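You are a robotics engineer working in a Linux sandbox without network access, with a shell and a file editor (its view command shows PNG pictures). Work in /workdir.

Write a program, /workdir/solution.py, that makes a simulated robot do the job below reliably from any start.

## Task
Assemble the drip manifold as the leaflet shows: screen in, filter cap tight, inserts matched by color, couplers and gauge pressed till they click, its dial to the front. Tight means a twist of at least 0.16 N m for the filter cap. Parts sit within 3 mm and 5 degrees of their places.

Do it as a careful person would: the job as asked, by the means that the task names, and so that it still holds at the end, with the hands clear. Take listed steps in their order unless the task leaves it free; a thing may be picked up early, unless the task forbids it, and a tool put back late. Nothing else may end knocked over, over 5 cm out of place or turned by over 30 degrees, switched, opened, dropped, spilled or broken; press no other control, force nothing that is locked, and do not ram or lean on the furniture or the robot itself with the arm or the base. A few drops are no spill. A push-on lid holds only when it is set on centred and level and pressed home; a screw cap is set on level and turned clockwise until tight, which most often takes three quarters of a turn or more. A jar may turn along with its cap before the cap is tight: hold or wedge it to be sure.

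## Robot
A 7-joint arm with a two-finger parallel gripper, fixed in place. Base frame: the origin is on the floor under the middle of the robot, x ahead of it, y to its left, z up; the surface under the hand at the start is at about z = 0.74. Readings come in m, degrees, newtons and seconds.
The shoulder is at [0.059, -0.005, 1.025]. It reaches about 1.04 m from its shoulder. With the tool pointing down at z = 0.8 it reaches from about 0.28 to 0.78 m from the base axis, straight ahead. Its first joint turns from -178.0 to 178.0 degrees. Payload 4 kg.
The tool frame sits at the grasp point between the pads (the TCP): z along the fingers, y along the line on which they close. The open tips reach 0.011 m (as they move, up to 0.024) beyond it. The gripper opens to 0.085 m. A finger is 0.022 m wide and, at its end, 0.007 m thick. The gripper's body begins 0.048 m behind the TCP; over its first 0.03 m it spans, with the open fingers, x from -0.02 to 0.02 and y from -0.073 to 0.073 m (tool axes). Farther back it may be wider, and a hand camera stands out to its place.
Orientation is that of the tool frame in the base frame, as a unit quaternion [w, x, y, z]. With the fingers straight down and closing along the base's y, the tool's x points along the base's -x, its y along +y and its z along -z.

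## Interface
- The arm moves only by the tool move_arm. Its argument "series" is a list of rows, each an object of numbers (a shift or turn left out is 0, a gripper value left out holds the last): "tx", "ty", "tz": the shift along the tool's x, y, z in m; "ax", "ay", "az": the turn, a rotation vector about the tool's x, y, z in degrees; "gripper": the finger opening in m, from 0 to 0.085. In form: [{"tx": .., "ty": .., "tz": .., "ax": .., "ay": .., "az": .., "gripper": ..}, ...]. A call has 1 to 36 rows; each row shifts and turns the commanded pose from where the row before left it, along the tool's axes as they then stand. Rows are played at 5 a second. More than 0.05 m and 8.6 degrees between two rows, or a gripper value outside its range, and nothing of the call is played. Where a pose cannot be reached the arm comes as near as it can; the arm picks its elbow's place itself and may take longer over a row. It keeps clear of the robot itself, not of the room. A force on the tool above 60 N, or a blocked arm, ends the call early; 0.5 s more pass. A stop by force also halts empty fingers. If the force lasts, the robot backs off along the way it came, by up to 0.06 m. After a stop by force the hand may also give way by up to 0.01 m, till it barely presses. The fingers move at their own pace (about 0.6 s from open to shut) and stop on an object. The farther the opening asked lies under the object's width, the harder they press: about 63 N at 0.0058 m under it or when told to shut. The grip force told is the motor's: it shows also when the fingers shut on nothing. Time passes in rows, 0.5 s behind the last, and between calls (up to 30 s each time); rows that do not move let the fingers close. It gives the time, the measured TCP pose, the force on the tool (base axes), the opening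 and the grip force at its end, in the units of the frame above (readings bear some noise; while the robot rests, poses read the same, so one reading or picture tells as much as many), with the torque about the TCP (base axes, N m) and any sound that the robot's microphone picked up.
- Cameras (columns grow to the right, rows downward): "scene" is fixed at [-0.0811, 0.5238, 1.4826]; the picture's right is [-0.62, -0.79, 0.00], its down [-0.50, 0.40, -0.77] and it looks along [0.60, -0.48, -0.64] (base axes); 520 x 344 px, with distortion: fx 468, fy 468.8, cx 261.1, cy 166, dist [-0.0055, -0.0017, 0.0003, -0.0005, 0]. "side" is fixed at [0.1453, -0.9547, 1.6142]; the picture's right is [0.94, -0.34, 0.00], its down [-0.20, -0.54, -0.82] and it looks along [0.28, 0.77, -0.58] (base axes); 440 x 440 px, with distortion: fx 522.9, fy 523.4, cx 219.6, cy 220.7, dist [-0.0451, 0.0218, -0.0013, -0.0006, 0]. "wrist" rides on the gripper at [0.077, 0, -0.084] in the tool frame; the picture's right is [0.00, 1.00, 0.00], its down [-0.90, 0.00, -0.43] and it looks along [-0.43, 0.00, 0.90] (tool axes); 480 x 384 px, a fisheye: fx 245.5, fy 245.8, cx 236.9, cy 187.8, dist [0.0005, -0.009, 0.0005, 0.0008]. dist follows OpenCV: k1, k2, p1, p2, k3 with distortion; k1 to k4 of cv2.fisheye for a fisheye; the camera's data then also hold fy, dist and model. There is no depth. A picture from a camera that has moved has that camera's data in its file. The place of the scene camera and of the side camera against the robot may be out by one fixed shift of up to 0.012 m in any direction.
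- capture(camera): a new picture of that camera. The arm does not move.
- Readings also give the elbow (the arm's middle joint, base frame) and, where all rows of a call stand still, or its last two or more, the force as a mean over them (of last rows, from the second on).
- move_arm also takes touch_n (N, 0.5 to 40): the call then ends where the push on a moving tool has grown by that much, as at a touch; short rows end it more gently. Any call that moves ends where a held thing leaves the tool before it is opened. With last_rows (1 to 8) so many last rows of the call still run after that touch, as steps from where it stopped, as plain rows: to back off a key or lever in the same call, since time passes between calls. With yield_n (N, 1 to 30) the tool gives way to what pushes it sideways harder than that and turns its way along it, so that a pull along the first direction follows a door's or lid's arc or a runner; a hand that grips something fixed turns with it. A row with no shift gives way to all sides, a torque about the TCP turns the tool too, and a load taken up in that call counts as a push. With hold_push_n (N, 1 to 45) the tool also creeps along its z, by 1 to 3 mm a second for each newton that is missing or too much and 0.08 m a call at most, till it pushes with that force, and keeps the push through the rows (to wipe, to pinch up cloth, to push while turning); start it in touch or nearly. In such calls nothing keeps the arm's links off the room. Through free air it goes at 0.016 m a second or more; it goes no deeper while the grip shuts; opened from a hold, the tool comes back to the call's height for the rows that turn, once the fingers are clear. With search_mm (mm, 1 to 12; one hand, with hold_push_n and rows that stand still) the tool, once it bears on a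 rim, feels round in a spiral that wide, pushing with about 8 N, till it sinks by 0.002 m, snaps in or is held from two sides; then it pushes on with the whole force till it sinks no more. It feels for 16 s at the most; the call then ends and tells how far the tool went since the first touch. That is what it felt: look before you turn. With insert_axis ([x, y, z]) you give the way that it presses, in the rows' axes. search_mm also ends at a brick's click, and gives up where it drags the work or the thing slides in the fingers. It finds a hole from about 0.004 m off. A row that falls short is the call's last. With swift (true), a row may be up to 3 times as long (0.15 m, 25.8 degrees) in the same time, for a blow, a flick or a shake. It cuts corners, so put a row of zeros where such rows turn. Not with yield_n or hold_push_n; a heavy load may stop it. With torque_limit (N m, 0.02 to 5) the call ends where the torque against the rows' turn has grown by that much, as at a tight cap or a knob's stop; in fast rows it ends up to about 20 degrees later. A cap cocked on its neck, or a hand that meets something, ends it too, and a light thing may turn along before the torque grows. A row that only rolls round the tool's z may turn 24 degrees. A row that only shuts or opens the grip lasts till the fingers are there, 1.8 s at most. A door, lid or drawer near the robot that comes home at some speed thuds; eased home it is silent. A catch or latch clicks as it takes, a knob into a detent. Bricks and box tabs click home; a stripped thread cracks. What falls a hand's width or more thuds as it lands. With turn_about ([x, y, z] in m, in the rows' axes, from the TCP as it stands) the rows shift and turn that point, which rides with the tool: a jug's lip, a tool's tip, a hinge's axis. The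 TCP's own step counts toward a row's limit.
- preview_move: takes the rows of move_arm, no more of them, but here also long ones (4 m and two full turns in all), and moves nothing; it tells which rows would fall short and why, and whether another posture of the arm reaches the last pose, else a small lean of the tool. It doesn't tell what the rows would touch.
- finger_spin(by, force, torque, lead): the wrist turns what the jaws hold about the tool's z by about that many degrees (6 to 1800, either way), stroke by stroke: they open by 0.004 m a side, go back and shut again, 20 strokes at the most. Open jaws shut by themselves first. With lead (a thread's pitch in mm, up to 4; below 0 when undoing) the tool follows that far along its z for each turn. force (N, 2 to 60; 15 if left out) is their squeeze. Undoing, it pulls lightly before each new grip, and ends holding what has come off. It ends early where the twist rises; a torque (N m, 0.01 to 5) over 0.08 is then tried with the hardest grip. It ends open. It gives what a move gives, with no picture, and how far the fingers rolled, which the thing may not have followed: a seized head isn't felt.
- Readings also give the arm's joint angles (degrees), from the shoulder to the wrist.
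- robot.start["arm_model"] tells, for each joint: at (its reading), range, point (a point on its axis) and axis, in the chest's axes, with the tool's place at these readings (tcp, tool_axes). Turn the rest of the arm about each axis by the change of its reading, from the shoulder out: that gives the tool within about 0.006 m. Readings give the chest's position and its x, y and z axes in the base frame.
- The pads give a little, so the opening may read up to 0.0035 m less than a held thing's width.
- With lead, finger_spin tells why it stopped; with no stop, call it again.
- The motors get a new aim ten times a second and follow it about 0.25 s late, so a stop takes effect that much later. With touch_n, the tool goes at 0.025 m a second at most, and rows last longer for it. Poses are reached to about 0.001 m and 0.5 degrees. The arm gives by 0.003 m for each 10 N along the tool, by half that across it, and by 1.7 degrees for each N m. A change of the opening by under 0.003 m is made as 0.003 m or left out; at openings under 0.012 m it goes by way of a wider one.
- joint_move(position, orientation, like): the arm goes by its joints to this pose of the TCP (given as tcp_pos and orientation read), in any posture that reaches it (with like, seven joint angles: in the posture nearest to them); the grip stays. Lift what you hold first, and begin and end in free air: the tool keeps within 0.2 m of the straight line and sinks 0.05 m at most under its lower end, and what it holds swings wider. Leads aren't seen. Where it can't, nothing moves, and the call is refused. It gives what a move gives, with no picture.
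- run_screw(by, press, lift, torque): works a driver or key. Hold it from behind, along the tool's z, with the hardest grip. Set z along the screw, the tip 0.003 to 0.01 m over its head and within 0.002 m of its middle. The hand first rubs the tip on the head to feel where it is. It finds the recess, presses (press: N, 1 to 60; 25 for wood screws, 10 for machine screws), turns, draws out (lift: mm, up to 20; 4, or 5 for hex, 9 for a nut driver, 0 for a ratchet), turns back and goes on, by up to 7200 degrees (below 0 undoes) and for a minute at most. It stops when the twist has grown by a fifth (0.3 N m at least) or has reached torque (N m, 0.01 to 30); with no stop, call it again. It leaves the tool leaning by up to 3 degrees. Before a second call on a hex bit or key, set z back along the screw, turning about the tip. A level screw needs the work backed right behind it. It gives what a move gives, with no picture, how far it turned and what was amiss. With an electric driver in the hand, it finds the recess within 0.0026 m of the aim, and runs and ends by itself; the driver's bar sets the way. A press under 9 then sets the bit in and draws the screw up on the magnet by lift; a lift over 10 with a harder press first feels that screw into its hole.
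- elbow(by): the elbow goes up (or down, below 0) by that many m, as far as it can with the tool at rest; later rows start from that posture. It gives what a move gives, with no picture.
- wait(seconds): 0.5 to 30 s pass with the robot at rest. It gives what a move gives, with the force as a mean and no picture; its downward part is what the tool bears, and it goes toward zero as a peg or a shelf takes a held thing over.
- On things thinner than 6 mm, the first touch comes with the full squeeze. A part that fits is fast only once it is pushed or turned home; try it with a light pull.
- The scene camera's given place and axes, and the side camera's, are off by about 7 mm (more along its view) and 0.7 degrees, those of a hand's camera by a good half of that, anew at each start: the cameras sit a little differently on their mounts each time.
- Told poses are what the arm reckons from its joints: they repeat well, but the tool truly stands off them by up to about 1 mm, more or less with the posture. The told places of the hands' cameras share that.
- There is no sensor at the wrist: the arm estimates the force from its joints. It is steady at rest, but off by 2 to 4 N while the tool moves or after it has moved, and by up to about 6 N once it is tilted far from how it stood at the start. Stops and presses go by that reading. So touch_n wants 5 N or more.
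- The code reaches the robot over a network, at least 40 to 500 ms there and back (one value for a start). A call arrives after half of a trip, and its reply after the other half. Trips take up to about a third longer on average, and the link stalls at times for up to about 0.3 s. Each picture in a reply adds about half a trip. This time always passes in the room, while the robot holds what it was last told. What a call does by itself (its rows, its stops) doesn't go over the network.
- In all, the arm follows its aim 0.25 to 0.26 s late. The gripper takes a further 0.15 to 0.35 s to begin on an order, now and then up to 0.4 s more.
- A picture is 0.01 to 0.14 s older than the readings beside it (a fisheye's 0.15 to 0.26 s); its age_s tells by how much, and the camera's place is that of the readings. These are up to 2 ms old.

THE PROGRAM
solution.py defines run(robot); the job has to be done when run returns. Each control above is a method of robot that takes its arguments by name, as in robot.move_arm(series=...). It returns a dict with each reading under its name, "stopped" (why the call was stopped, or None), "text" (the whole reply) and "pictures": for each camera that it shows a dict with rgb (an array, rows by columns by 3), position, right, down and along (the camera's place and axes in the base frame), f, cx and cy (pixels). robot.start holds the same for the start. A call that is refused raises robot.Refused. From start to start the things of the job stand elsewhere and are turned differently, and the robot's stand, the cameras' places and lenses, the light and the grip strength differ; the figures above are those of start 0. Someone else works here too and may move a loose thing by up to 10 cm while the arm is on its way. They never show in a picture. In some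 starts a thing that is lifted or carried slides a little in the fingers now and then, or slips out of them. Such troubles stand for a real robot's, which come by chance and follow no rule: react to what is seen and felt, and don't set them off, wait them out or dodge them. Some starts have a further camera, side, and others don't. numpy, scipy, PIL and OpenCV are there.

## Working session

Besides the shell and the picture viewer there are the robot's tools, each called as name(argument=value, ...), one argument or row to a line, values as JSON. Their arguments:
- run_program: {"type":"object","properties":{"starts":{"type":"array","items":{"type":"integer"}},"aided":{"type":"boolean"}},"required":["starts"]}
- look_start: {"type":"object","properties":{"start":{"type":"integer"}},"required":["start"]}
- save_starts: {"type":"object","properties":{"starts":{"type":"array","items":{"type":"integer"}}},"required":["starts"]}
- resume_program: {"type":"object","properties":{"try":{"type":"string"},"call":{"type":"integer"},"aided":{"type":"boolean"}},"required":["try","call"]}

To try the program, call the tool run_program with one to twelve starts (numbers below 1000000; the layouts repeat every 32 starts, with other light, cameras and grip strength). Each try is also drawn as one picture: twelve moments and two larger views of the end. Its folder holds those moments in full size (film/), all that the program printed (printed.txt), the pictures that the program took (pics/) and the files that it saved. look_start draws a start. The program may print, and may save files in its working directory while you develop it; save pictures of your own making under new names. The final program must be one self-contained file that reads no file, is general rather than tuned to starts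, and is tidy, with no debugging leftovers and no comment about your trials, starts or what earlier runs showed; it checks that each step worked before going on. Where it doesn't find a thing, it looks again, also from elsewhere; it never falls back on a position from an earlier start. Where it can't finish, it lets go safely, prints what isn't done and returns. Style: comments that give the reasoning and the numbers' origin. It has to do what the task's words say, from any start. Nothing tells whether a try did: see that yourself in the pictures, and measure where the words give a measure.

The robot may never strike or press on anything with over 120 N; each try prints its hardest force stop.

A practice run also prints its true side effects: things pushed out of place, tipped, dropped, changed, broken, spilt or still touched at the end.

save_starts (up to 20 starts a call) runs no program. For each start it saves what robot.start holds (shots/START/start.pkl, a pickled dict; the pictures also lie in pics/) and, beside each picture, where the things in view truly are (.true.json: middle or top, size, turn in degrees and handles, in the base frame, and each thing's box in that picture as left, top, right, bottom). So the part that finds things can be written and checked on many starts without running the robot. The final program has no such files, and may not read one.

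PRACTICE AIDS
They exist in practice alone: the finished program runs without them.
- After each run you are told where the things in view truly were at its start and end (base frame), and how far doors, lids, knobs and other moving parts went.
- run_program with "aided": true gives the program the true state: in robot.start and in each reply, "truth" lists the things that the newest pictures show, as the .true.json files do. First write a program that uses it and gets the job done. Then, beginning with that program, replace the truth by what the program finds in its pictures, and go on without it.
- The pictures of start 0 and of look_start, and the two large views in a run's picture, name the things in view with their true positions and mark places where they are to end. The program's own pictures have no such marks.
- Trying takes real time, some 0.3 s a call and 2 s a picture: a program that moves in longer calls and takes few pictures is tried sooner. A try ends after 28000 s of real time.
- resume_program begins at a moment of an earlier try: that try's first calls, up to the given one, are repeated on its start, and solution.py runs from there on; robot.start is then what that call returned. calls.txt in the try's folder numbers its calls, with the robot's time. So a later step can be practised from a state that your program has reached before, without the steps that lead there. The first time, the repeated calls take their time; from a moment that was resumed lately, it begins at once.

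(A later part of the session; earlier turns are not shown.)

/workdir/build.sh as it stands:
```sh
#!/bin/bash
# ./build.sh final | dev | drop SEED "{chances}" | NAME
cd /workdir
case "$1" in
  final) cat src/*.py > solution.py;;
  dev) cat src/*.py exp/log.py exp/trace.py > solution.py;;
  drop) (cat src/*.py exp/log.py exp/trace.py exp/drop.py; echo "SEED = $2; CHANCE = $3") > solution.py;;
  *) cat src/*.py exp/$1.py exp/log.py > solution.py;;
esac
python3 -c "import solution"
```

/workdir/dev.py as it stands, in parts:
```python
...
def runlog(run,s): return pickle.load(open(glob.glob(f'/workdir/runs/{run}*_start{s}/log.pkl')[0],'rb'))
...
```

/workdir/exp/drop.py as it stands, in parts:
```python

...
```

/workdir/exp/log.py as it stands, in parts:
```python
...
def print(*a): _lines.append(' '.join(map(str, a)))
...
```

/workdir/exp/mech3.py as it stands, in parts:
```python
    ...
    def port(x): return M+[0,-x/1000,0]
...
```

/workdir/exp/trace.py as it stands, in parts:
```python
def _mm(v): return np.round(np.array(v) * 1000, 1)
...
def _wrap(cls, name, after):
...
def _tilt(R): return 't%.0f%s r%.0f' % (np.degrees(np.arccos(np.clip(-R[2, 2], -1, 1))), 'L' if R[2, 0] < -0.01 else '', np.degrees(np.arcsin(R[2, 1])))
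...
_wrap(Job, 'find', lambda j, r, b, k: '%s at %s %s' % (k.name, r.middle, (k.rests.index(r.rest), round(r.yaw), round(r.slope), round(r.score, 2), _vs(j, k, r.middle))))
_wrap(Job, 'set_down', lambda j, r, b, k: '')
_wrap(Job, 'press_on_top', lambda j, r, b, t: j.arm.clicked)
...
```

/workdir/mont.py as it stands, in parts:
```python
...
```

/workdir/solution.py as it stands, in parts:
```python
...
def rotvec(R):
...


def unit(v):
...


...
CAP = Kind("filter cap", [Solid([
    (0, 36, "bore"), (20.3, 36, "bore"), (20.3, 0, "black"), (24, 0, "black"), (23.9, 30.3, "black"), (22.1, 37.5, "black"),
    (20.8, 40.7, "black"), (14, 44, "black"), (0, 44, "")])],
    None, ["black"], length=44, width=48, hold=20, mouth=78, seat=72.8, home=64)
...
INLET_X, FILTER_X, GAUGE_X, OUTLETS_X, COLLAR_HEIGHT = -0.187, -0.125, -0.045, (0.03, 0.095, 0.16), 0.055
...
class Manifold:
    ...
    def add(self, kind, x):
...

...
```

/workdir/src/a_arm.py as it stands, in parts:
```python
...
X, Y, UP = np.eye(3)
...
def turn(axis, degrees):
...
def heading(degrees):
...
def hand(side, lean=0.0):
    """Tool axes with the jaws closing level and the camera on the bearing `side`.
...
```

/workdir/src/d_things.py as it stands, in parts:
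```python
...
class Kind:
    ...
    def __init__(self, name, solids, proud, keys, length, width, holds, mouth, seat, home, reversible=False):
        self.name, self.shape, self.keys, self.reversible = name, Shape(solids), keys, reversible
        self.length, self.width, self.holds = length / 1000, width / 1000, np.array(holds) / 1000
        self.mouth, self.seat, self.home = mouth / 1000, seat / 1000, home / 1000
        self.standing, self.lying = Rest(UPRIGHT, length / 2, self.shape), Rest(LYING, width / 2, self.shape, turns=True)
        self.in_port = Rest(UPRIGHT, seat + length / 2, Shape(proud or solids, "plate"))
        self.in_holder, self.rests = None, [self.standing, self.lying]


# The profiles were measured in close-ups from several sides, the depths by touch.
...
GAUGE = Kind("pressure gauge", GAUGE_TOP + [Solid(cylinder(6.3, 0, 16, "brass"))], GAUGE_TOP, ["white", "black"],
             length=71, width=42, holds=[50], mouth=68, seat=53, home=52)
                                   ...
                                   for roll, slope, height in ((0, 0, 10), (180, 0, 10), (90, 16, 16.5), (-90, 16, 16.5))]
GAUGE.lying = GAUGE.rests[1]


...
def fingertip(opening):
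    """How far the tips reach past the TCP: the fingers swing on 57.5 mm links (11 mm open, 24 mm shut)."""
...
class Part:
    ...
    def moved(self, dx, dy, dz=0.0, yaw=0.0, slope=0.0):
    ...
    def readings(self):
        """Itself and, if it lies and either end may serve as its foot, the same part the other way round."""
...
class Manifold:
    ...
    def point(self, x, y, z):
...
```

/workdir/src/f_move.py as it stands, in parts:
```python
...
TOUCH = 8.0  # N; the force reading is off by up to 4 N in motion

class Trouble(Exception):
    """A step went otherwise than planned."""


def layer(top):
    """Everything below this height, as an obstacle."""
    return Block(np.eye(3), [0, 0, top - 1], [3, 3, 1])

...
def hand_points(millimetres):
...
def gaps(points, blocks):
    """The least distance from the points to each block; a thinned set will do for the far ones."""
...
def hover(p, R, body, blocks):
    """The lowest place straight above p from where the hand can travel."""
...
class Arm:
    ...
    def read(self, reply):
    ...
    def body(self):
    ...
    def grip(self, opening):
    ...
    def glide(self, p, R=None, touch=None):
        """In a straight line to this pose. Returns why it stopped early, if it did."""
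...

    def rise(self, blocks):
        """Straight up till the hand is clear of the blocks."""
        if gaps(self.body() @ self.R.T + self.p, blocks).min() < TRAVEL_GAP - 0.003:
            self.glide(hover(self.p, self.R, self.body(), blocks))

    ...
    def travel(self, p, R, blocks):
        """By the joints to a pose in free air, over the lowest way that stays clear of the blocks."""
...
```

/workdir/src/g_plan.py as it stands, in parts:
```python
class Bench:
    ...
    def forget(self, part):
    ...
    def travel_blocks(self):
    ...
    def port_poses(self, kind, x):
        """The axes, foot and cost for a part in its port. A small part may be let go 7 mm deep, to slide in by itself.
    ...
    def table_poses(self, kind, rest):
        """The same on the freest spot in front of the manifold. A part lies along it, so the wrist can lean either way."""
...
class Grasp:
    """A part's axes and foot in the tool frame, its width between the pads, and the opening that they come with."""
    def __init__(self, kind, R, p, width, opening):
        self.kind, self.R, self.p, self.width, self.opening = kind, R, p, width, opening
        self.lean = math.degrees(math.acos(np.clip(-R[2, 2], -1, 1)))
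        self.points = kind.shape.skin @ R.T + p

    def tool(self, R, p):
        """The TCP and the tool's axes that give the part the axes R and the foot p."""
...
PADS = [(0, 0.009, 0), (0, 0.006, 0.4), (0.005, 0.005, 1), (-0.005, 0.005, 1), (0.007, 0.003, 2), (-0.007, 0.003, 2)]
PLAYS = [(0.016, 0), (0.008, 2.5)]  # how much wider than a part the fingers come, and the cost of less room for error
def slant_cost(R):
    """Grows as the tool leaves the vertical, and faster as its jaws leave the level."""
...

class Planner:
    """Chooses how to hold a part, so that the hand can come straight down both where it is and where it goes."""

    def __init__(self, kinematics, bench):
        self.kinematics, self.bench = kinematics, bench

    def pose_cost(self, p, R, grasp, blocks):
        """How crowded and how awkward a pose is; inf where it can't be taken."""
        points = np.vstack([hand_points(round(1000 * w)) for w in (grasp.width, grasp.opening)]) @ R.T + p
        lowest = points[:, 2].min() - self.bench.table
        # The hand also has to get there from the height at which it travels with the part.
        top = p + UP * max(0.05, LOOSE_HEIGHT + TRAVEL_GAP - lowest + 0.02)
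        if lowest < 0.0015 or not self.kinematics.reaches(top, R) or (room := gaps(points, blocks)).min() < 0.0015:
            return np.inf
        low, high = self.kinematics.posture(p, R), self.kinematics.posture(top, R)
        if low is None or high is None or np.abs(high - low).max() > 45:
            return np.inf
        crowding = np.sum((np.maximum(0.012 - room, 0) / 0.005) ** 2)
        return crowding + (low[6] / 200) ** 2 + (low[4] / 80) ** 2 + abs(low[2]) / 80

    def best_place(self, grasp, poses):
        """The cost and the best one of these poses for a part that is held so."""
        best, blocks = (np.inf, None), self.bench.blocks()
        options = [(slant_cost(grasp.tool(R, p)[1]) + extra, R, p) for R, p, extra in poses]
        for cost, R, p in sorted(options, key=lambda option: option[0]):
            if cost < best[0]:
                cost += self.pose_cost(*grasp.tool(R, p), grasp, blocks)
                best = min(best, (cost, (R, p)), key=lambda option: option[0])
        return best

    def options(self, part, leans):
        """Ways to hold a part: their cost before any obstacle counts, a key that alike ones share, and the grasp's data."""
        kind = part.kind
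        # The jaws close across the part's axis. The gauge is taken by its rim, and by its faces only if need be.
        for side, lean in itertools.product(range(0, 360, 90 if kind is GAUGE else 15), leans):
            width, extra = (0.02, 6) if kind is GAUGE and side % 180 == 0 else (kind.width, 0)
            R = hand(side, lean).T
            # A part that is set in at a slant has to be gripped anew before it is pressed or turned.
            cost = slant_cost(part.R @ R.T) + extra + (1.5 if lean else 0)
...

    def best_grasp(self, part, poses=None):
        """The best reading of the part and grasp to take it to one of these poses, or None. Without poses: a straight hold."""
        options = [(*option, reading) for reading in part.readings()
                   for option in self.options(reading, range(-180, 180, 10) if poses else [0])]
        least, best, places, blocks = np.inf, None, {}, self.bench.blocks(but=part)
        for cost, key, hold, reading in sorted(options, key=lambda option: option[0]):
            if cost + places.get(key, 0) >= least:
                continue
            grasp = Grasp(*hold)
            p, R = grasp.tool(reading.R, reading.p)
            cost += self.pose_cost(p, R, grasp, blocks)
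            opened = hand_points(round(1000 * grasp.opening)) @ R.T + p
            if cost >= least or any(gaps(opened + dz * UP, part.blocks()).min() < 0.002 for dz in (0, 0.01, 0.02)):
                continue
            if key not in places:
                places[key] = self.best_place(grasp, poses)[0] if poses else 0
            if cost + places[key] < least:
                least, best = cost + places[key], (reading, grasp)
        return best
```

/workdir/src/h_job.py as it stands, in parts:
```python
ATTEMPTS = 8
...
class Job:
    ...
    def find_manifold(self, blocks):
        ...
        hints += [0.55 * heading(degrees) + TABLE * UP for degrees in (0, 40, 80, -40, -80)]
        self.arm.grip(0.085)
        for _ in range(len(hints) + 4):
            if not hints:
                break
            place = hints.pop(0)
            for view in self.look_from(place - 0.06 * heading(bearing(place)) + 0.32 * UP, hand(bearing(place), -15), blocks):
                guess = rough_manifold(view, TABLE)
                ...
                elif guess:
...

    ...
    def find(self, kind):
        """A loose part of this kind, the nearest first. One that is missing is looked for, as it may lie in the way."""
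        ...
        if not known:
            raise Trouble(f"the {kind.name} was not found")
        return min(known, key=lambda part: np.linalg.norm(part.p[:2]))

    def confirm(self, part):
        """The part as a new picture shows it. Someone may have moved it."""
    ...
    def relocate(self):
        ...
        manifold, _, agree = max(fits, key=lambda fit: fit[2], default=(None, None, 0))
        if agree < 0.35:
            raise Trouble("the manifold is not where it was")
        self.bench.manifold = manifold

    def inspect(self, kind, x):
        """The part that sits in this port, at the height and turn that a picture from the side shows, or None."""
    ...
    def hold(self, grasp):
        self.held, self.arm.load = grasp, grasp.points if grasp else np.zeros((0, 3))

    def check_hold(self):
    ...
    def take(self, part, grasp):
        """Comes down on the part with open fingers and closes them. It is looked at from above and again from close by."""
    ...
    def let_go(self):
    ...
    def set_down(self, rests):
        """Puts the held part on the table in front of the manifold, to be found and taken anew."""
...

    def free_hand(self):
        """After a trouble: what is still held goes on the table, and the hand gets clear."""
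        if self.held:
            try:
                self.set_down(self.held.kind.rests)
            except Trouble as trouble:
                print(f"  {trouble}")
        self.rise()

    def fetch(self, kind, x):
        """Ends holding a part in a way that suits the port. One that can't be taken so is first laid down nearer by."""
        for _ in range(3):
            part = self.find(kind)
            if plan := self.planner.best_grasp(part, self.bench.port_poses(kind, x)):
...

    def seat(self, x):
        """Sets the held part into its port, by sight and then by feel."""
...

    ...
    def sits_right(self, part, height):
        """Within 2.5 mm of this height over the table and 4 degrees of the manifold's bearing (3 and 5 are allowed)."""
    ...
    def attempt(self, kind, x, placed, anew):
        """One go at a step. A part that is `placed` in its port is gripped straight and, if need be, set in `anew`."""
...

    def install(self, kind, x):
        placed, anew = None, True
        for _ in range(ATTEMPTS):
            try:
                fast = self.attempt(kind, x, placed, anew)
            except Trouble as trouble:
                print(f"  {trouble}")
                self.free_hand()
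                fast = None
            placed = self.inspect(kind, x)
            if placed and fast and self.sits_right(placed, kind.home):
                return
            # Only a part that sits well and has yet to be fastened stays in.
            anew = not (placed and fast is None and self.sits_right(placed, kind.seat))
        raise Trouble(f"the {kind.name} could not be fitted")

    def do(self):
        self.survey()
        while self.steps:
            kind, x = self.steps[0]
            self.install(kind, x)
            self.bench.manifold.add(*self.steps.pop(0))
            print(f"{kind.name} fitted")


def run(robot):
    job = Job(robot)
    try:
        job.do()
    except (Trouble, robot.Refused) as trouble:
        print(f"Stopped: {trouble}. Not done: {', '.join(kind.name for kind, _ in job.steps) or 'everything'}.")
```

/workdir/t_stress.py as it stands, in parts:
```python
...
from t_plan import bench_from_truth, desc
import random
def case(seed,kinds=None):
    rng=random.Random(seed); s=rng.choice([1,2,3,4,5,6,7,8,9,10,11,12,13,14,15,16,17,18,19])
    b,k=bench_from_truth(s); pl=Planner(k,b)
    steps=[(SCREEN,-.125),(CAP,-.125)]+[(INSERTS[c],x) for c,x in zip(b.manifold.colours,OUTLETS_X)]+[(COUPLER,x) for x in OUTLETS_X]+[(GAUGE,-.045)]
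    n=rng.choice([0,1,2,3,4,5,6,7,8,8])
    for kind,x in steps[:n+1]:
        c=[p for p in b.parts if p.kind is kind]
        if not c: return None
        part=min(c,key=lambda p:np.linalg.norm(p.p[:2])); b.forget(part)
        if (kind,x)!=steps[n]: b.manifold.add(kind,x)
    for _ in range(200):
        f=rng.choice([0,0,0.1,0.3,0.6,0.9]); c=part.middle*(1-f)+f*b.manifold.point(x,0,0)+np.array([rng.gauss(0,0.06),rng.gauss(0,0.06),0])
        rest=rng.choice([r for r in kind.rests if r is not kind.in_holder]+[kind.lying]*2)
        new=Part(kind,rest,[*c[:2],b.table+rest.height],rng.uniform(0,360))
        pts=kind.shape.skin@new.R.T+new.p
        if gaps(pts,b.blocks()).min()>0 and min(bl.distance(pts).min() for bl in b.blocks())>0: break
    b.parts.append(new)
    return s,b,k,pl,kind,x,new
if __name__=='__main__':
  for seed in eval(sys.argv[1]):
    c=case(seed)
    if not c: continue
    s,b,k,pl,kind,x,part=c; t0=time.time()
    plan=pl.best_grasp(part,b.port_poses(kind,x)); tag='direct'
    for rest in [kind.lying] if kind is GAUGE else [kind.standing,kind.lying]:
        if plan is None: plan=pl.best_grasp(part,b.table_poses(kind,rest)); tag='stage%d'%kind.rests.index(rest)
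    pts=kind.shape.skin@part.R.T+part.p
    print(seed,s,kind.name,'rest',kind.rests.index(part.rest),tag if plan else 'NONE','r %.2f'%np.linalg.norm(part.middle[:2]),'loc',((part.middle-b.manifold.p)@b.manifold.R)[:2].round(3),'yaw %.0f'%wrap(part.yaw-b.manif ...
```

```bash
cd /workdir && sed -n 85,130p runs/010_start0/printed.txt | grep -v "^ *port" | cut -c1-170; python3 - <<'E'
from dev import *
L=runlog('010',0)
for i,(n,kw,r) in enumerate(L):
    if isinstance(r,dict) and 'thud' in str(r.get('heard')) or (isinstance(r,dict) and 'left the tool' in str(r.get('stopped'))):
        for j in range(i-2,i+1): print(j,L[j][0],L[j][2].get('tcp_pos'),L[j][2].get('opening'),L[j][2].get('gripper_force'),L[j][2].get('clock'),L[j][1].get('position'))
E
grep -h "left the tool\|thud" runs/01[2-4]*/trace.txt runs/01[2-4]*/printed.txt 2>/dev/null | sort | cut -c1-60 | awk '{$1="";print}' | sort | uniq -c; python3 stats.py 012 013 | grep look_in | cut -c1-190
```

```text
    [255] confirm hose coupler score 0.59 moved [-0.2  0.  -0.3] vs truth [-0.3 -1.3  0.3] tilt 90 yaw -84.0
    [259] confirm hose coupler score 0.60 moved [ 0.6 -0.1  0.1] vs truth [ 0.3 -1.4  0.4] tilt 90 yaw -84.0
    [261] take t30L r-0 lean 60 open 0.0340 off [-0.5  0.  -0.2] q [-13  55   1  83  10  72  14]
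   [262] move_arm ['stopped in row 4: the held thing left the tool; the commanded pose is now the measured one']
  the hose coupler is not in the fingers
    [277] confirm hose coupler score 0.34 moved [ 0.2 -0.3 -0.1] vs truth [-0.2 -1.3  0.6] tilt 90 yaw -113.0
  the hose coupler is not where it was
    [296] confirm hose coupler score 0.34 moved [ 0.1 -0.1 -0.1] vs truth [ 0.1 -1.4  0.5] tilt 90 yaw -113.0
  the hose coupler is not where it was
    [315] confirm hose coupler score 0.35 moved [-0.1 -0.3 -0.2] vs truth [ 0.1 -1.5  0.4] tilt 90 yaw -113.0
  the hose coupler is not where it was
    [334] confirm hose coupler score 0.35 moved [ 0.1 -0.4 -0.1] vs truth [ 0.  -1.4  0.5] tilt 90 yaw -113.0
  the hose coupler is not where it was
    [353] confirm hose coupler score 0.34 moved [ 0.4 -0.2 -0.1] vs truth [-0.1 -1.1  0.7] tilt 90 yaw -113.0
  the hose coupler is not where it was
    [372] confirm hose coupler score 0.35 moved [-0.7  0.1 -0. ] vs truth [-0.3 -1.3  0.6] tilt 90 yaw -113.0
  the hose coupler is not where it was
    [391] confirm hose coupler score 0.33 moved [-0.2 -0.2 -0. ] vs truth [-0.1 -1.3  0.6] tilt 90 yaw -113.0
  the hose coupler is not where it was
Stopped: the hose coupler could not be fitted. Not done: hose coupler, pressure gauge.
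calls 397 pics 88 cpu 91
166 move_arm [0.3953, -0.165, 0.7738] 0.0332 62.9 426.4 None
167 move_arm [0.3948, -0.1644, 0.8742] 0.0332 63.0 428.3 None
168 joint_move [0.4236, -0.139, 0.8756] 0.0 32.7 429.8 [0.5396861249725816, 0.05928155017940857, 0.883214331660275]
260 move_arm [0.4462, -0.1462, 0.7692] 0.0491 0.1 633.0 None
261 move_arm [0.4462, -0.1462, 0.7694] 0.034 62.9 634.6 None
262 move_arm [0.4459, -0.1459, 0.8635] 0.0 50.5 636.2 None
      8  move_arm ['stopped in row 3: the held thing left th
012_start3 hose coupler [292] look_in_hand shift [ 2.5 -0.   2.1] rot [-0.  -5.5 -0.1] agree 0.62 t60 r0 vs truth [ 0.6 -1.4  1.3] tilt 9 yaw -150.0
012_start4 hose coupler [223] look_in_hand shift [-0.1  0.1 -1.2] rot [ 0.  -4.7  0. ] agree 0.79 t50 r-0 vs truth [-0.1 -0.1 -1.4] tilt 1 yaw 20.0
012_start4 hose coupler [380] look_in_hand shift [-1.4 -0.   0.1] rot [ 0.   2.1 -0. ] agree 0.79 t30L r-0 vs truth [-0.7  2.  -1.4] tilt 3 yaw -167.0
012_start7 red insert [159] look_in_hand shift [-0.3  0.  -0.4] rot [-0.1 -0.5 -0. ] agree 0.85 t0 r0 vs truth [-0.7  0.6  0. ] tilt 3 yaw -77.0
013_start13 pressure gauge [252] look_in_hand shift [-0.5 -0.2 -0.2] rot [ 0.  -3.2  0.1] agree 0.73 t0 r0 vs truth [-0.2 -0.2 -1.1] tilt 0 yaw -91.0
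013_start14 pressure gauge [305] look_in_hand shift [0.1 0.  0.8] rot [-0.1  0.9 -0.2] agree 0.66 t0 r-0 vs truth [-0.8  1.5 -2.6] tilt 5 yaw -89.0
013_start19 hose coupler [197] look_in_hand shift [ 0.1 -0.1 -0.1] rot [ 0. -1.  0.] agree 0.48 t50 r0 vs truth [0.7 1.  0.7] tilt 0 yaw -180.0
```

```bash
cd /workdir && python3 - <<'E'
s=open('src/g_plan.py').read()
s=s.replace('''    def pose_cost(self, p, R, grasp, blocks):
        """How crowded and how awkward a pose is; inf where it can't be taken."""
        points = np.vstack([hand_points(round(1000 * w)) for w in (grasp.width, grasp.opening)]) @ R.T + p
''','''    def pose_cost(self, p, R, openings, blocks):
        """How crowded and how awkward a pose is; inf where it can't be taken."""
        points = np.vstack([hand_points(round(1000 * opening)) for opening in openings]) @ R.T + p
''')
s=s.replace("self.pose_cost(*grasp.tool(R, p), grasp, blocks)","self.pose_cost(*grasp.tool(R, p), (grasp.width, grasp.opening), blocks)")
s=s.replace("cost += self.pose_cost(p, R, grasp, blocks)","cost += self.pose_cost(p, R, (grasp.width, grasp.opening), blocks)")
old=s[s.index("    def options("):s.index("    def best_grasp(")]
s=s.replace(old,'')
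s=s.replace('''class Planner:
''','''def ways_to_hold(kind, leans):
    """The part's axes in the tool frame, where on its axis the pads bear, its width there, and what speaks against it."""
    for side in range(0, 360, 90 if kind is GAUGE else 15):
        # The jaws close across the part's axis. The gauge is taken by its rim, and by its faces only if need be.
        width, cost = (0.02, 6) if kind is GAUGE and side % 180 == 0 else (kind.width, 0)
        for lean, (rank, hold) in itertools.product(leans, enumerate(kind.holds)):
            # A part that is set in at a slant has to be gripped anew before it is pressed or turned.
            yield hand(side, lean).T, hold, width, cost + 3 * rank + (1.5 if lean else 0)
        if kind.reversible:  # its flat ends serve to lift it away from a wall
            yield turn(X, 90) @ turn(UP, side), kind.length / 2, kind.length, 3


class Planner:
''')
old=s[s.index("    def best_grasp("):]
new='''    def best_grasp(self, part, poses=None):
        """The best reading of the part and grasp to take it to one of these poses, or None. Without poses: a straight hold."""
        kind, options = part.kind, []
        for reading in part.readings():
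            for R, hold, width, cost in ways_to_hold(kind, range(-180, 180, 10) if poses else [0]):
                cost += slant_cost(reading.R @ R.T)
                for (across, bite, shallow), (play, tight) in itertools.product(PADS, PLAYS) if cost < np.inf else ():
                    foot = np.array([across, 0, fingertip(width) - bite]) - hold * R[:, 2]
                    options.append((cost + shallow + tight, reading, (kind, R, foot, width, min(width + play, 0.085))))
        least, best, places, blocks = np.inf, None, {}, self.bench.blocks(but=part)
        for cost, reading, data in sorted(options, key=lambda option: option[0]):
            # Grasps that differ only by a turn of a round part about its axis have the same cost where it goes.
            key = np.r_[data[1].ravel() if kind is GAUGE else data[1][:, 2], data[2:][0], data[4]].round(4).tobytes()
            if cost + places.get(key, 0) >= least:
                continue
            grasp = Grasp(*data)
            p, R = grasp.tool(reading.R, reading.p)
            cost += self.pose_cost(p, R, (grasp.width, grasp.opening), blocks)
            opened = hand_points(round(1000 * grasp.opening)) @ R.T + p
            if cost >= least or any(gaps(opened + dz * UP, part.blocks()).min() < 0.002 for dz in (0, 0.01, 0.02)):
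                continue
            if key not in places:
                places[key] = self.best_place(grasp, poses)[0] if poses else 0
            if cost + places[key] < least:
                least, best = cost + places[key], (reading, grasp)
        return best

    def best_drag(self, part):
        """For a part that can't be gripped: a pose with the shut fingertips on it, and a way to pull it. May be None."""
        blocks, skin = self.bench.blocks(but=part), part.kind.shape.skin @ part.R.T + part.p
        top = np.array([*(part.p + part.kind.holds[-1] * part.R[:, 2])[:2], skin[:, 2].max()])

        def room(way):
            return min(gaps(skin + way, blocks).min(), 0.04)

        # The way runs into nothing, and ends with more room and, if that can be had, nearer to the front of the manifold.
        ways = [length * heading(degrees) for degrees in range(0, 360, 15) for length in (0.025, 0.05)]
        ways = [way for way in ways if min(room(share * way) for share in (0.25, 0.5, 0.75, 1)) > min(room(0), 0) - 0.001]
        ways.sort(key=lambda way: 0.5 * np.linalg.norm(top + way - self.bench.manifold.point(0, -0.12, 0)) - room(way))
        for way in ways[:6]:
            options = []
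            for side, lean in itertools.product(range(0, 360, 30), (0, -20, 20, -40, 40)):
                R = hand(side, lean)
                p = top - R @ [0.011 * np.sign(lean), 0, fingertip(0)]  # a leaning hand bears with the tips' lower edge
                cost = slant_cost(R) + sum(self.pose_cost(p + share * way, R, [0], blocks) for share in (0, 0.5, 1))
                options.append((cost, p, R))
            cost, p, R = min(options, key=lambda option: option[0])
            if cost < np.inf:
                return p, R, way
        return None
'''
s=s.replace(old,new)
s=s.replace('''            key = np.r_[data[1].ravel() if kind is GAUGE else data[1][:, 2], data[2:][0], data[4]].round(4).tobytes()
            if cost + places.get(key, 0) >= least:
                continue
            grasp = Grasp(*data)
''','''            key = tuple(np.r_[grasp.R.ravel() if kind is GAUGE else grasp.R[:, 2], grasp.p, grasp.opening].round(4))
            if cost + places.get(key, 0) >= least:
                continue
''')
s=s.replace("for cost, reading, data in sorted(","for cost, reading, grasp in sorted(")
s=s.replace("reading, (kind, R, foot, width, min(width + play, 0.085))))","reading, Grasp(kind, R, foot, width, min(width + play, 0.085))))")
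s=s.replace('''        self.points = kind.shape.skin @ R.T + p

''','''
''')
open('src/g_plan.py','w').write(s)

s=open('src/h_job.py').read()
s=s.replace('''        self.held, self.arm.load = grasp, grasp.points if grasp else np.zeros((0, 3))
''','''        self.held = grasp
        self.arm.load = grasp.kind.shape.skin @ grasp.R.T + grasp.p if grasp else np.zeros((0, 3))
''')
old=s[s.index("    def fetch("):s.index("    def seat(")]
new='''    def drag(self, part, p, R, way):
        """Pulls a part along the table under the shut fingertips."""
        arm, blocks = self.arm, self.bench.travel_blocks()
        arm.grip(0)
        arm.travel(hover(p, R, arm.body(), blocks), R, blocks)
        seen = self.confirm(part)
        self.bench.forget(seen)
        arm.glide(p + seen.middle - part.middle - 0.005 * UP, R, TOUCH)
        arm.slide(way, 8)
        self.rise()

    def shift(self, part):
        """Moves a part that can't be taken to its port from where it is: it is laid down nearer by, or else dragged."""
        for rest in part.kind.stages:
            if plan := self.planner.best_grasp(part, self.bench.table_poses(part.kind, rest)):
                self.take(*plan)
                return self.set_down([rest])
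        if plan := self.planner.best_drag(part):
            return self.drag(part, *plan)
        self.bench.forget(part)
        raise Trouble(f"the {part.kind.name} can't be reached")

    def fetch(self, kind, x):
        """Ends holding a part in a way that suits the port."""
        for _ in range(4):
            part = self.find(kind)
            if plan := self.planner.best_grasp(part, self.bench.port_poses(kind, x)):
                return self.take(*plan)
            self.shift(part)
        raise Trouble(f"the {kind.name} can't be gripped to suit its port")

'''
s=s.replace(old,new)
open('src/h_job.py','w').write(s)

s=open('src/f_move.py').read()
s=s.replace('''    def rise(self, blocks):
''','''    def slide(self, way, force):
        """Moves by this much at 12 mm a second while pressing down."""
        count = math.ceil(np.linalg.norm(way) / 0.0025)
        row = dict(zip(("tx", "ty", "tz"), map(float, way @ self.R / count)))
        self.read(self.robot.move_arm(series=[row] * count + [{"tz": 0.0}] * 3, hold_push_n=force, insert_axis=(-UP @ self.R).tolist()))

    def rise(self, blocks):
''')
open('src/f_move.py','w').write(s)

s=open('src/d_things.py').read()
s=s.replace('''        self.in_holder, self.rests = None, [self.standing, self.lying]
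''','''        self.in_holder, self.rests = None, [self.standing, self.lying]
        self.stages = [self.standing, self.lying]  # how it may be laid down for a new grip
''')
s=s.replace("GAUGE.lying = GAUGE.rests[1]\n","GAUGE.stages = GAUGE.rests[1:3]\n")
open('src/d_things.py','w').write(s)

s=open('t_stress.py').read()
s=s.replace("+[kind.lying]*2","+[kind.stages[kind is not GAUGE]]*2")
old=s[s.index("    plan=pl.best_grasp(part,b.port"):s.index("    pts=kind.shape.skin@part.R.T+part.p\n    print")]
new='''    first=part; tag=''
    for n in range(4):
        plan=pl.best_grasp(part,b.port_poses(kind,x))
        if plan: tag+='direct'; break
        for rest in kind.stages:
            if plan is None: plan=pl.best_grasp(part,b.table_poses(kind,rest)); r=rest
        if plan: tag+='stage%d'%kind.rests.index(r)+('E' if plan[1].width==kind.length else ''); break
        d=pl.best_drag(part)
        if not d: break
        tag+='drag-'; b.forget(part); part=part.moved(*d[2][:2]); b.parts.append(part)
'''
s=s.replace(old,new).replace("tag if plan else 'NONE'","tag if plan else tag+'NONE'")
open('t_stress.py','w').write(s)
E
export OMP_NUM_THREADS=1 OPENBLAS_NUM_THREADS=1
grep -h NONE /tmp/s?.txt | awk '{print $1}' > /tmp/none.txt
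A=$(awk 'NR%2' /tmp/none.txt | tr '\n' ,); B=$(awk '!(NR%2)' /tmp/none.txt | tr '\n' ,)
(timeout 540 python3 t_stress.py "[$A]" > /tmp/n0.txt 2>&1 &  timeout 540 python3 t_stress.py "[$B]" > /tmp/n1.txt 2>&1; wait); cat /tmp/n0.txt /tmp/n1.txt | awk '{for(i=1;i<=NF;i++) if($i=="rest") print $(i-1),$(i+1),$(i+2)}' | sort | uniq -c | awk '{printf "%s %s/%s %s; ",$1,$2,$3,$4}'; echo; grep -h "NONE\|Error" /tmp/n?.txt
```

```text
1 coupler/1 drag-direct; 1 coupler/1 drag-drag-direct; 2 coupler/1 drag-stage1; 2 gauge/1 drag-direct; 1 gauge/1 drag-drag-stage1; 5 gauge/1 drag-stage1; 1 gauge/2 drag-direct; 5 gauge/2 stage2; 3 gauge/3 drag-direct; 1 gauge/3 drag-drag-direct; 1 gauge/3 drag-drag-drag-direct; 3 gauge/3 drag-drag-drag-drag-NONE; 4 gauge/4 drag-direct; 5 gauge/4 drag-drag-drag-drag-NONE; 4 insert/2 drag-direct; 2 insert/2 drag-stage2; 1 insert/2 drag-stage2E; 8 insert/2 stage2E; 
71 11 pressure gauge rest 3 drag-drag-drag-drag-NONE r 0.73 loc [-0.004  0.113] yaw 65 gap 43 8s
129 19 pressure gauge rest 3 drag-drag-drag-drag-NONE r 0.76 loc [-0.018  0.113] yaw -66 gap 43 6s
219 11 pressure gauge rest 4 drag-drag-drag-drag-NONE r 0.72 loc [0.041 0.118] yaw -38 gap 38 6s
114 8 pressure gauge rest 4 drag-drag-drag-drag-NONE r 0.73 loc [0.    0.116] yaw -46 gap 38 8s
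178 4 pressure gauge rest 4 drag-drag-drag-drag-NONE r 0.75 loc [0.062 0.108] yaw 35 gap 26 5s
3 8 pressure gauge rest 4 drag-drag-drag-drag-NONE r 0.74 loc [-0.029  0.115] yaw -45 gap 37 7s
91 3 pressure gauge rest 4 drag-drag-drag-drag-NONE r 0.71 loc [0.112 0.105] yaw 72 gap 39 6s
139 1 pressure gauge rest 3 drag-drag-drag-drag-NONE r 0.73 loc [0.006 0.123] yaw 3 gap 38 6s
```

```bash
cd /workdir && python3 - <<'E'
s=open('src/f_move.py').read()
s=s.replace('''class Trouble(Exception):
    """A step went otherwise than planned."""
''','''class Trouble(Exception):
    """A step went otherwise than planned, and may be tried again."""


class Hopeless(Exception):
    """The job can't be finished."""
''')
open('src/f_move.py','w').write(s)
s=open('src/h_job.py').read()
s=s.replace('''            raise Trouble(f"the {kind.name} was not found")''','''            raise Hopeless(f"the {kind.name} was not found")''')
old=s[s.index("    def free_hand("):s.index("    def drag(")]
s=s.replace(old,'''    def free_hand(self):
        """After a trouble: what is still held goes on the table, at worst right below, and the hand gets clear."""
        try:
            if self.held:
                self.set_down(self.held.kind.rests)
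        except Trouble as trouble:
            print(f"  {trouble}")
        if self.held:
            self.arm.glide(np.array([*self.arm.p[:2], self.bench.table]), touch=TOUCH)
            self.let_go()
        self.rise()

''')
old=s[s.index("    def install("):]
s=s.replace(old,'''    def install(self, kind, x):
        """Goes on till a picture shows the part at home, and it was felt or heard to be fast."""
        placed, anew = None, True
        for _ in range(ATTEMPTS):
            fast = None
            try:
                fast = self.attempt(kind, x, placed, anew)
            except (Trouble, self.robot.Refused) as trouble:
                print(f"  {trouble}")
                self.free_hand()
            placed = self.inspect(kind, x)
            if placed and fast and self.sits_right(placed, kind.home):
                return
            # Only a part that sits well and has yet to be fastened stays in.
            anew = not (placed and fast is None and self.sits_right(placed, kind.seat))
        raise Hopeless(f"the {kind.name} could not be fitted")

    def do(self):
        for _ in range(3):
            try:
                self.survey()
                break
            except Trouble as trouble:
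                print(f"  {trouble}")
        else:
            raise Hopeless("the bench could not be made out")
        while self.steps:
            kind, x = self.steps[0]
            self.install(kind, x)
            self.bench.manifold.add(*self.steps.pop(0))
            print(f"{kind.name} fitted")

    def withdraw(self):
        """Ends with empty fingers, 0.2 m over the table."""
        if self.bench:
            self.free_hand()
            self.arm.rise([layer(self.bench.table + 0.2)])


def run(robot):
    job = Job(robot)
    try:
        job.do()
    except (Hopeless, Trouble, robot.Refused) as trouble:
        print(f"Stopped, as {trouble}. Not done: {', '.join(kind.name for kind, _ in job.steps) or 'the whole job'}.")
    job.withdraw()
''')
# a failed relocation only means another side is tried
s=s.replace('''        if agree < 0.35:
            raise Trouble("the manifold is not where it was")
        self.bench.manifold = manifold
''','''        if agree > 0.35:
            self.bench.manifold = manifold
''')
open('src/h_job.py','w').write(s)

open('exp/drop2.py','w').write('''
import random
_carry = Job.carry
_count = {}
def carry(self, poses):
    kind, arm = self.held.kind, self.arm
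    n = _count.get(kind, 0)
    rng = random.Random(str(self.robot.start['tcp_pos']) + kind.name + str(SEED) + str(n))
    if n < DROPS.get(kind.name.split()[-1], 0) and poses[0][1][2] > self.bench.table + 0.028:
        _count[kind] = n + 1
        f = rng.choice([0, 0, 0.05, 0.15, 0.3, 0.5]); goal = poses[0][1]
        d = (goal - arm.p) * [1, 1, 0]
        if f == 0: arm.glide(arm.p + rng.uniform(0.04, 0.09) * UP)
        else:
            self.rise(); p = arm.p + f * d
            arm.travel(hover(p, arm.R, arm.body(), self.bench.travel_blocks()), arm.R, self.bench.travel_blocks())
        v = unit(d) * rng.uniform(0.003, 0.012) * (0.3 if f == 0 else 1) + 0.003 * UP
        row = dict(zip(('tx', 'ty', 'tz'), map(float, v @ arm.R)))
        arm.read(self.robot.move_arm(series=[dict(row, gripper=min(arm.opening + 0.012, 0.085))] + [row] * 3))
        arm.grip(0); print('  DROP', kind.name, f)
    return _carry(self, poses)
Job.carry = carry
_survey = Job.survey
def survey(self):
    _survey(self)
    self.steps.sort(key=lambda step: step[0].name.split()[-1] not in DROPS)
Job.survey = survey
_install = Job.install
def install(self, kind, x):
    if kind.name.split()[-1] not in DROPS: raise Hopeless('test over')
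    _install(self, kind, x)
Job.install = install
''')
s=open('exp/trace.py').read()
s=s.replace("_wrap(Job, 'set_down'","_wrap(Job, 'drag', lambda j, r, b, part, p, R, way: '%s way %s' % (_tilt(R), _mm(way)))\n_wrap(Arm, 'slide', lambda a, r, b, w, f: 'moved %s F %s' % (_mm(a.p - b['p']), a.robot.log[-1][2]['contact_force']))\n_wrap(Job, 'relocate', lambda j, r, b: (j.bench.manifold.p, j.bench.manifold.yaw))\n_wrap(Job, 'set_down'")
open('exp/trace.py','w').write(s)
s=open('build.sh').read()
s=s.replace('''  *) cat src/*.py exp/$1.py exp/log.py''','''  drop2) (cat src/*.py exp/log.py exp/trace.py exp/drop2.py; echo "SEED = $2; DROPS = $3") > solution.py;;
  *) cat src/*.py exp/$1.py exp/log.py exp/trace.py''')
open('build.sh','w').write(s)
open('exp/torque.py','w').write('''
def run(robot):
    job = Job(robot); job.survey(); arm = job.arm
    # drag test on a lying coupler
    for part in [p for p in job.bench.parts if p.rest.lies][:1]:
        plan = job.planner.best_drag(part)
        print('drag from', part.middle, part.yaw)
        job.drag(part, *plan)
    job.install(*job.steps[0]); job.bench.manifold.add(*job.steps.pop(0))
    job.install(*job.steps[0])
    placed = job.inspect(CAP, FILTER_X)
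    plan = job.planner.best_grasp(placed); job.bench.parts.append(placed); job.take(*plan)
    R0 = arm.R
    for az in [0] + [0.4] * 4 + [-0.4] * 4 + [-0.4] * 12:
        r = arm.read(robot.move_arm(series=[{"az": az}] + [{"tz": 0.0}] * 3))
        print('    az %.1f turned %.2f torque %s' % (az, np.degrees(rotvec(R0.T @ arm.R))[2], r['ft_torque']))
    job.let_go()
    placed = job.inspect(CAP, FILTER_X)
    print('    redo', job.attempt(CAP, FILTER_X, placed, True))
    placed = job.inspect(CAP, FILTER_X)
    job.withdraw()
''')
E
./build.sh torque
```

```text
(no output)
```

run_program(
  starts=[1],
  aided=true,
)

```text
start 1: the program ran to its end; ended at 105 s after 42 calls; force stops 0; side effects: none; picture: runs/017_start1/film.png
truly, at the start (base frame, m): filter screen middle [0.458, 0.407, 0.775], turned -82.0 degrees; red flow insert middle [0.597, -0.134, 0.761], turned -83.0 degrees; green flow insert middle [0.506, -0.145, 0.761], turned -83.0 degrees; blue flow insert middle [0.552, -0.139, 0.761], turned -83.0 degrees; filter cap middle [0.629, 0.399, 0.762], turned -174.0 degrees; pressure gauge middle [0.649, -0.128, 0.781], turned -83.0 degrees; hose coupler middle [0.457, -0.236, 0.768], turned -85.0 degrees; hose coupler middle [0.64, -0.239, 0.768], turned -89.0 degrees; hose coupler middle [0.705, -0.273, 0.756], turned -96.0 degrees; parts holder middle [0.577, -0.136, 0.751], turned -83.0 degrees
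truly, at the end (base frame, m): filter screen middle [0.458, 0.407, 0.775], turned -82.0 degrees; red flow insert middle [0.597, -0.134, 0.761], turned -83.0 degrees; green flow insert middle [0.506, -0.145, 0.761], turned -83.0 degrees; blue flow insert middle [0.552, -0.139, 0.761], turned -83.0 degrees; filter cap middle [0.629, 0.399, 0.762], turned -174.0 degrees; pressure gauge middle [0.649, -0.128, 0.781], turned -83.0 degrees; hose coupler middle [0.457, -0.236, 0.768], turned -85.0 degrees; hose coupler middle [0.64, -0.239, 0.768], turned -89.0 degrees; hose coupler middle [0.705, -0.273, 0.756], turned -96.0 degrees; parts holder middle [0.577, -0.136, 0.751], turned -83.0 degrees; leaflet middle [0.865, 0.045, 0.873], turned -98.0 degrees; drip manifold middle [0.59, 0.14, 0.779], turned -90.0 degrees
drag from [ 0.7038 -0.2727  0.757 ] 83.65717073229872|Traceback (most recent call last):
  File "solution.py", lin 0 fitted
calls 43 pics 13 cpu 42
```

```bash
cd /workdir && grep -v "^ *port" runs/017_start1/trace.txt | cut -c1-190
```

```text
    [38] survey (array([0.5887, 0.1398, 0.7404]), np.float64(-89.99), array([ 4. , -2.7, -0.8]), 9)
drag from [ 0.7038 -0.2727  0.757 ] 83.65717073229872
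      (score 0.00 agree 0.94)
Traceback (most recent call last):
  File "solution.py", line 1582, in run
    try: _run(robot)
         ~~~~^^^^^^^
  File "solution.py", line 1544, in run
    job.drag(part, *plan)
    ~~~~~~~~^^^^^^^^^^^^^
  File "solution.py", line 1602, in g
    r = f(self, *a, **k); log = self.robot.log
  File "solution.py", line 1386, in drag
    seen = self.confirm(part)
  File "solution.py", line 1602, in g
    r = f(self, *a, **k); log = self.robot.log
  File "solution.py", line 1235, in confirm
    raise Trouble(f"the {part.kind.name} is not where it was")
<run_path>.Trouble: the hose coupler is not where it was
```

```bash
cd /workdir && python3 - <<'E'
s=open('src/h_job.py').read()
s=s.replace('''        arm.grip(0)
        arm.travel(hover(p, R, arm.body(), blocks), R, blocks)
        seen = self.confirm(part)
        self.bench.forget(seen)
''','''        arm.grip(0.085)
        arm.travel(hover(p, R, arm.body(), blocks), R, blocks)
        seen = self.confirm(part)
        self.bench.forget(seen)
        arm.grip(0)
''')
open('src/h_job.py','w').write(s)
E
./build.sh torque
```

```text
(no output)
```

run_program(
  starts=[1],
  aided=true,
)

```text
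start 1: the program ran to its end; ended at 414 s after 144 calls; force stops 0; side effects: none; picture: runs/018_start1/film.png
truly, at the start (base frame, m): filter screen middle [0.458, 0.407, 0.775], turned -82.0 degrees; red flow insert middle [0.597, -0.134, 0.761], turned -83.0 degrees; green flow insert middle [0.506, -0.145, 0.761], turned -83.0 degrees; blue flow insert middle [0.552, -0.139, 0.761], turned -83.0 degrees; filter cap middle [0.629, 0.399, 0.762], turned -174.0 degrees; pressure gauge middle [0.649, -0.128, 0.781], turned -83.0 degrees; hose coupler middle [0.457, -0.236, 0.768], turned -85.0 degrees; hose coupler middle [0.64, -0.239, 0.768], turned -89.0 degrees; hose coupler middle [0.705, -0.273, 0.756], turned -96.0 degrees; parts holder middle [0.577, -0.136, 0.751], turned -83.0 degrees
truly, at the end (base frame, m): filter screen middle [0.59, 0.264, 0.807], turned -96.0 degrees; red flow insert middle [0.597, -0.134, 0.761], turned -83.0 degrees; green flow insert middle [0.506, -0.145, 0.761], turned -83.0 degrees; blue flow insert middle [0.552, -0.139, 0.761], turned -83.0 degrees; filter cap middle [0.59, 0.265, 0.832], turned 175.0 degrees; pressure gauge middle [0.649, -0.128, 0.781], turned -83.0 degrees; hose coupler middle [0.457, -0.236, 0.768], turned -85.0 degrees; hose coupler middle [0.64, -0.239, 0.768], turned -89.0 degrees; hose coupler middle [0.711, -0.253, 0.756], turned -98.0 degrees; drip manifold middle [0.59, 0.14, 0.779], turned -90.0 degrees; leaflet middle [0.865, 0.045, 0.873], turned -98.0 degrees; parts holder middle [0.577, -0.136, 0.751], turned -83.0 degrees; coiled hose middle [0.915, 0.55, 0.782], turned -60.0 degrees
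drag from [ 0.7036 -0.2728  0.7569] 83.78600188162281|Traceback (most recent call last):
  File "solution.py", lin 0 fitted
calls 145 pics 27 cpu 48
```

```bash
cd /workdir && grep -v "^ *port" runs/018_start1/trace.txt | cut -c1-190
```

```text
    [38] survey (array([0.5886, 0.1398, 0.7403]), np.float64(-90.0), array([ 4. , -2.6, -0.7]), 9)
drag from [ 0.7036 -0.2728  0.7569] 83.78600188162281
    [42] confirm hose coupler score 0.64 (agree 0.76) moved [ 0.8 -0.1 -0.1] vs truth [-0.6  0.2  0.8] tilt 90 yaw -96.0
    [45] slide moved [ 13.1  49.2 -16.3] F [-0.8, 0.6, 6.3]
    [46] drag t20 r0 way [12.9 48.3  0. ]
    [46] find filter screen at [0.4566 0.4065 0.7753] (0, 0, 0, np.float64(0.57), 'vs truth [-1.4 -0.5  0.3] tilt 0 yaw -82.0')
    [50] confirm filter screen score 0.53 (agree 0.76) moved [ 0.5 -0.2 -0. ] vs truth [-0.9 -0.7  0.3] tilt 0 yaw -82.0
    [54] confirm filter screen score 0.62 (agree 0.77) moved [ 0.2  0.1 -0.1] vs truth [-0.7 -0.6  0.2] tilt 0 yaw -82.0
    [55] take t0 r0 lean 0 open 0.0255 off [-0.1  0.   0.1] q [45 47 -1 78  2 55 -2]
    [59] look_in_hand shift [0.5 0.1 0.3] rot [-0.1  0.2  0. ] agree 0.83 t0 r-0 vs truth [ 0.1 -0.3 -0.4] tilt 0 yaw -97.0
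    [61] lower short -0.5 xy [ 0.1 -0.3] F [1.9, 1.0, 2.8]
    [63] push 12 N snap False moved [0. 0. 0.] F [0.1, -0.3, 12.0] -> [2.4, 1.4, 2.8]
    [69] inspect score 0.74 over home 0.2 yaw 0.0 vs truth [-1.4  0.6  0.5] tilt 0 yaw -96.0
    [69] find filter cap at [0.6279 0.3978 0.762 ] (0, 0, 0, np.float64(0.82), 'vs truth [-1.1 -1.2  0. ] tilt 0 yaw -174.0')
    [73] confirm filter cap score 0.74 (agree 0.79) moved [ 0.3 -0.3 -0.2] vs truth [-0.7 -1.5 -0.2] tilt 0 yaw -174.0
    [77] confirm filter cap score 0.83 (agree 0.85) moved [0.1 0.1 0.4] vs truth [-0.7 -1.5  0.3] tilt 0 yaw -174.0
    [78] take t0 r0 lean 0 open 0.0473 off [-0.6  0.   0.3] q [34 69 -2 38  2 73  9]
    [82] look_in_hand shift [ 0.5  0.1 -0.1] rot [ 0.1  0.6 -0. ] agree 0.99 t0 r-0 vs truth [-1.4 -0.3  0.1] tilt 0 yaw 171.0
    [84] lower short -0.2 xy [0.1 0.2] F [-0.7, -2.8, 6.0]
   [86] finger_spin ['stopped: the twist at the wrist rose to the torque asked for']
    [86] screw_tight (True, array([0.5895, 0.2648, 0.8431]), [0.28, -0.04, -0.07], 'the twist at the wrist rose to the torque asked for')
    [92] inspect score 0.81 over home 0.3 yaw -0.0 vs truth [-1.5 -0.3  0.6] tilt 0 yaw 174.0
    [96] inspect score 0.80 over home 0.3 yaw -0.0 vs truth [-1.5 -0.3  0.6] tilt 0 yaw 174.0
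    [101] confirm filter cap score 0.82 (agree 0.87) moved [ 0.1 -0.3 -0.2] vs truth [-1.4 -0.6  0.3] tilt 0 yaw 174.0
    [105] confirm filter cap score 0.88 (agree 0.92) moved [0.2 0.1 0.3] vs truth [-1.2 -0.6  0.6] tilt 0 yaw 174.0
    [106] take t0 r0 lean 0 open 0.0463 off [ 0.6  0.  -0.1] q [26 48  0 72  0 60  4]
    az 0.0 turned 0.00 torque [0.36, 0.18, 0.03]
    az 0.4 turned 0.00 torque [0.38, 0.2, 0.3]
    az 0.4 turned 0.50 torque [0.43, 0.16, 0.27]
    az 0.4 turned 0.61 torque [0.45, 0.14, 0.32]
    az 0.4 turned 0.97 torque [0.46, 0.1, 0.36]
    az -0.4 turned 0.97 torque [0.44, 0.11, 0.09]
    az -0.4 turned 0.97 torque [0.46, 0.13, 0.08]
    az -0.4 turned 0.83 torque [0.47, 0.11, -0.21]
    az -0.4 turned 0.36 torque [0.52, 0.14, -0.33]
    az -0.4 turned 0.36 torque [0.54, 0.12, -0.34]
    az -0.4 turned -0.11 torque [0.36, 0.15, -0.22]
    az -0.4 turned -0.69 torque [0.44, 0.18, -0.17]
    az -0.4 turned -1.06 torque [0.44, 0.2, -0.22]
    az -0.4 turned -1.42 torque [0.51, 0.15, -0.26]
    az -0.4 turned -1.89 torque [0.45, 0.09, -0.22]
    az -0.4 turned -2.36 torque [0.46, 0.11, -0.17]
    az -0.4 turned -2.72 torque [0.47, 0.05, -0.13]
    az -0.4 turned -3.20 torque [0.42, 0.11, -0.21]
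    az -0.4 turned -3.20 torque [0.42, 0.11, -0.2]
    az -0.4 turned -3.67 torque [0.43, 0.08, -0.2]
    az -0.4 turned -4.03 torque [0.47, 0.14, -0.18]
    [133] inspect score 0.79 over home 0.4 yaw -0.0 vs truth [-1.5 -0.2  0.7] tilt 0 yaw 178.0
    [138] confirm filter cap score 0.81 (agree 0.87) moved [-0.  -0.5 -0.2] vs truth [-1.5 -0.7  0.5] tilt 0 yaw 178.0
    [142] confirm filter cap score 0.92 (agree 0.97) moved [0.2 0.1 0.3] vs truth [-1.3 -0.6  0.8] tilt 0 yaw 178.0
    [143] take t0 r-0 lean 0 open 0.0476 off [-0.3  0.  -0.4] q [26 48 -1 72  1 60  3]
Traceback (most recent call last):
  File "solution.py", line 1583, in run
    try: _run(robot)
         ~~~~^^^^^^^
  File "solution.py", line 1556, in run
    print('    redo', job.attempt(CAP, FILTER_X, placed, True))
                      ~~~~~~~~~~~^^^^^^^^^^^^^^^^^^^^^^^^^^^^^
  File "solution.py", line 1482, in attempt
    self.check_hold()
    ~~~~~~~~~~~~~~~^^
  File "solution.py", line 1289, in check_hold
    raise Trouble(f"the {kind.name} is not in the fingers")
<run_path>.Trouble: the filter cap is not in the fingers
```

```bash
cd /workdir && python3 - <<'E'
from dev import *
L=runlog('018',1)
for i,(n,kw,r) in enumerate(L):
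    if n=='finger_spin': print(i,kw,'\n',r['text'][:900],'\n', {k:v for k,v in r.items() if k not in('text','truth','pictures')}.keys())
E
```

```text
85 {'by': 720, 'force': 20, 'torque': 0.26, 'lead': 3.0} 
 clock: 231.6
tcp_pos: [0.5893, 0.2652, 0.8455]
orientation: [-0.006, -0.256, 0.967, 0.0]
contact_force: [0.1, -0.7, -0.2]
mean force: [-0.49, -0.84, -0.75]
ft_torque: [0.35, 0.05, 0.02]
opening: 0.0697
gripper_force: 0.1
joint angles: [44.4, 52.6, 37.9, 69.9, -31.8, 68.3, -156.1]
elbow: [0.3049, 0.2311, 1.277]
chest position: [-0.0001, 0.0001, 1.0248]
chest axes: [[1.0, 0.0, 0.0], [0.0, 1.0, 0.0], [0.0, 0.0, 1.0]]
fingers rolled: 720.0
strokes: 5 
 dict_keys(['stopped', 'clock', 'tcp_pos', 'orientation', 'contact_force', 'mean force', 'ft_torque', 'opening', 'gripper_force', 'joint angles', 'elbow', 'chest position', 'chest axes', 'fingers rolled', 'strokes'])
86 {'by': 720, 'force': 20, 'torque': 0.26, 'lead': 3.0} 
 clock: 273.0
tcp_pos: [0.5895, 0.2648, 0.8431]
orientation: [0.006, 0.718, -0.696, -0.001]
contact_force: [-0.2, -1.4, 0.2]
mean force: [-0.17, -1.14, 0.24]
ft_torque: [0.28, -0.04, -0.07]
opening: 0.0692
gripper_force: 0.1
joint angles: [37.5, 50.1, 22.5, 69.5, -18.8, 64.5, -102.4]
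elbow: [0.3209, 0.1929, 1.2932]
chest position: [-0.0001, 0.0001, 1.0248]
chest axes: [[1.0, 0.0, 0.0], [0.0, 1.0, 0.0], [0.0, 0.0, 1.0]]
fingers rolled: 332.0
strokes: 4
stopped: the twist at the wrist rose to the torque asked for 
 dict_keys(['stopped', 'clock', 'tcp_pos', 'orientation', 'contact_force', 'mean force', 'ft_torque', 'opening', 'gripper_force', 'joint angles', 'elbow', 'chest position', 'chest axes', 'fingers rolled', 'strokes'])
144 {'by': -1440, 'force': 40, 'lead': -3.0} 
 clock: 413.6
tcp_pos: [0.589, 0.2651, 0.8496]
orientation: [-0.004, -0.259, 0.966, -0.005]
contact_force: [0.0, -1.6, 0.3]
mean force: [0.2, -1.45, -0.53]
ft_torque: [0.44, 0.05, -0.05]
opening: 0.0697
gripper_force: 0.2
joint angles: [7.2, 56.2, -44.1, 67.6, 38.1, 70.8, 159.6]
elbow: [0.4049, 0.036, 1.2619]
chest position: [-0.0001, 0.0001, 1.0248]
chest axes: [[1.0, 0.0, 0.0], [0.0, 1.0, 0.0], [0.0, 0.0, 1.0]]
fingers rolled: -720.0
strokes: 5 
 dict_keys(['stopped', 'clock', 'tcp_pos', 'orientation', 'contact_force', 'mean force', 'ft_torque', 'opening', 'gripper_force', 'joint angles', 'elbow', 'chest position', 'chest axes', 'fingers rolled', 'strokes'])
```

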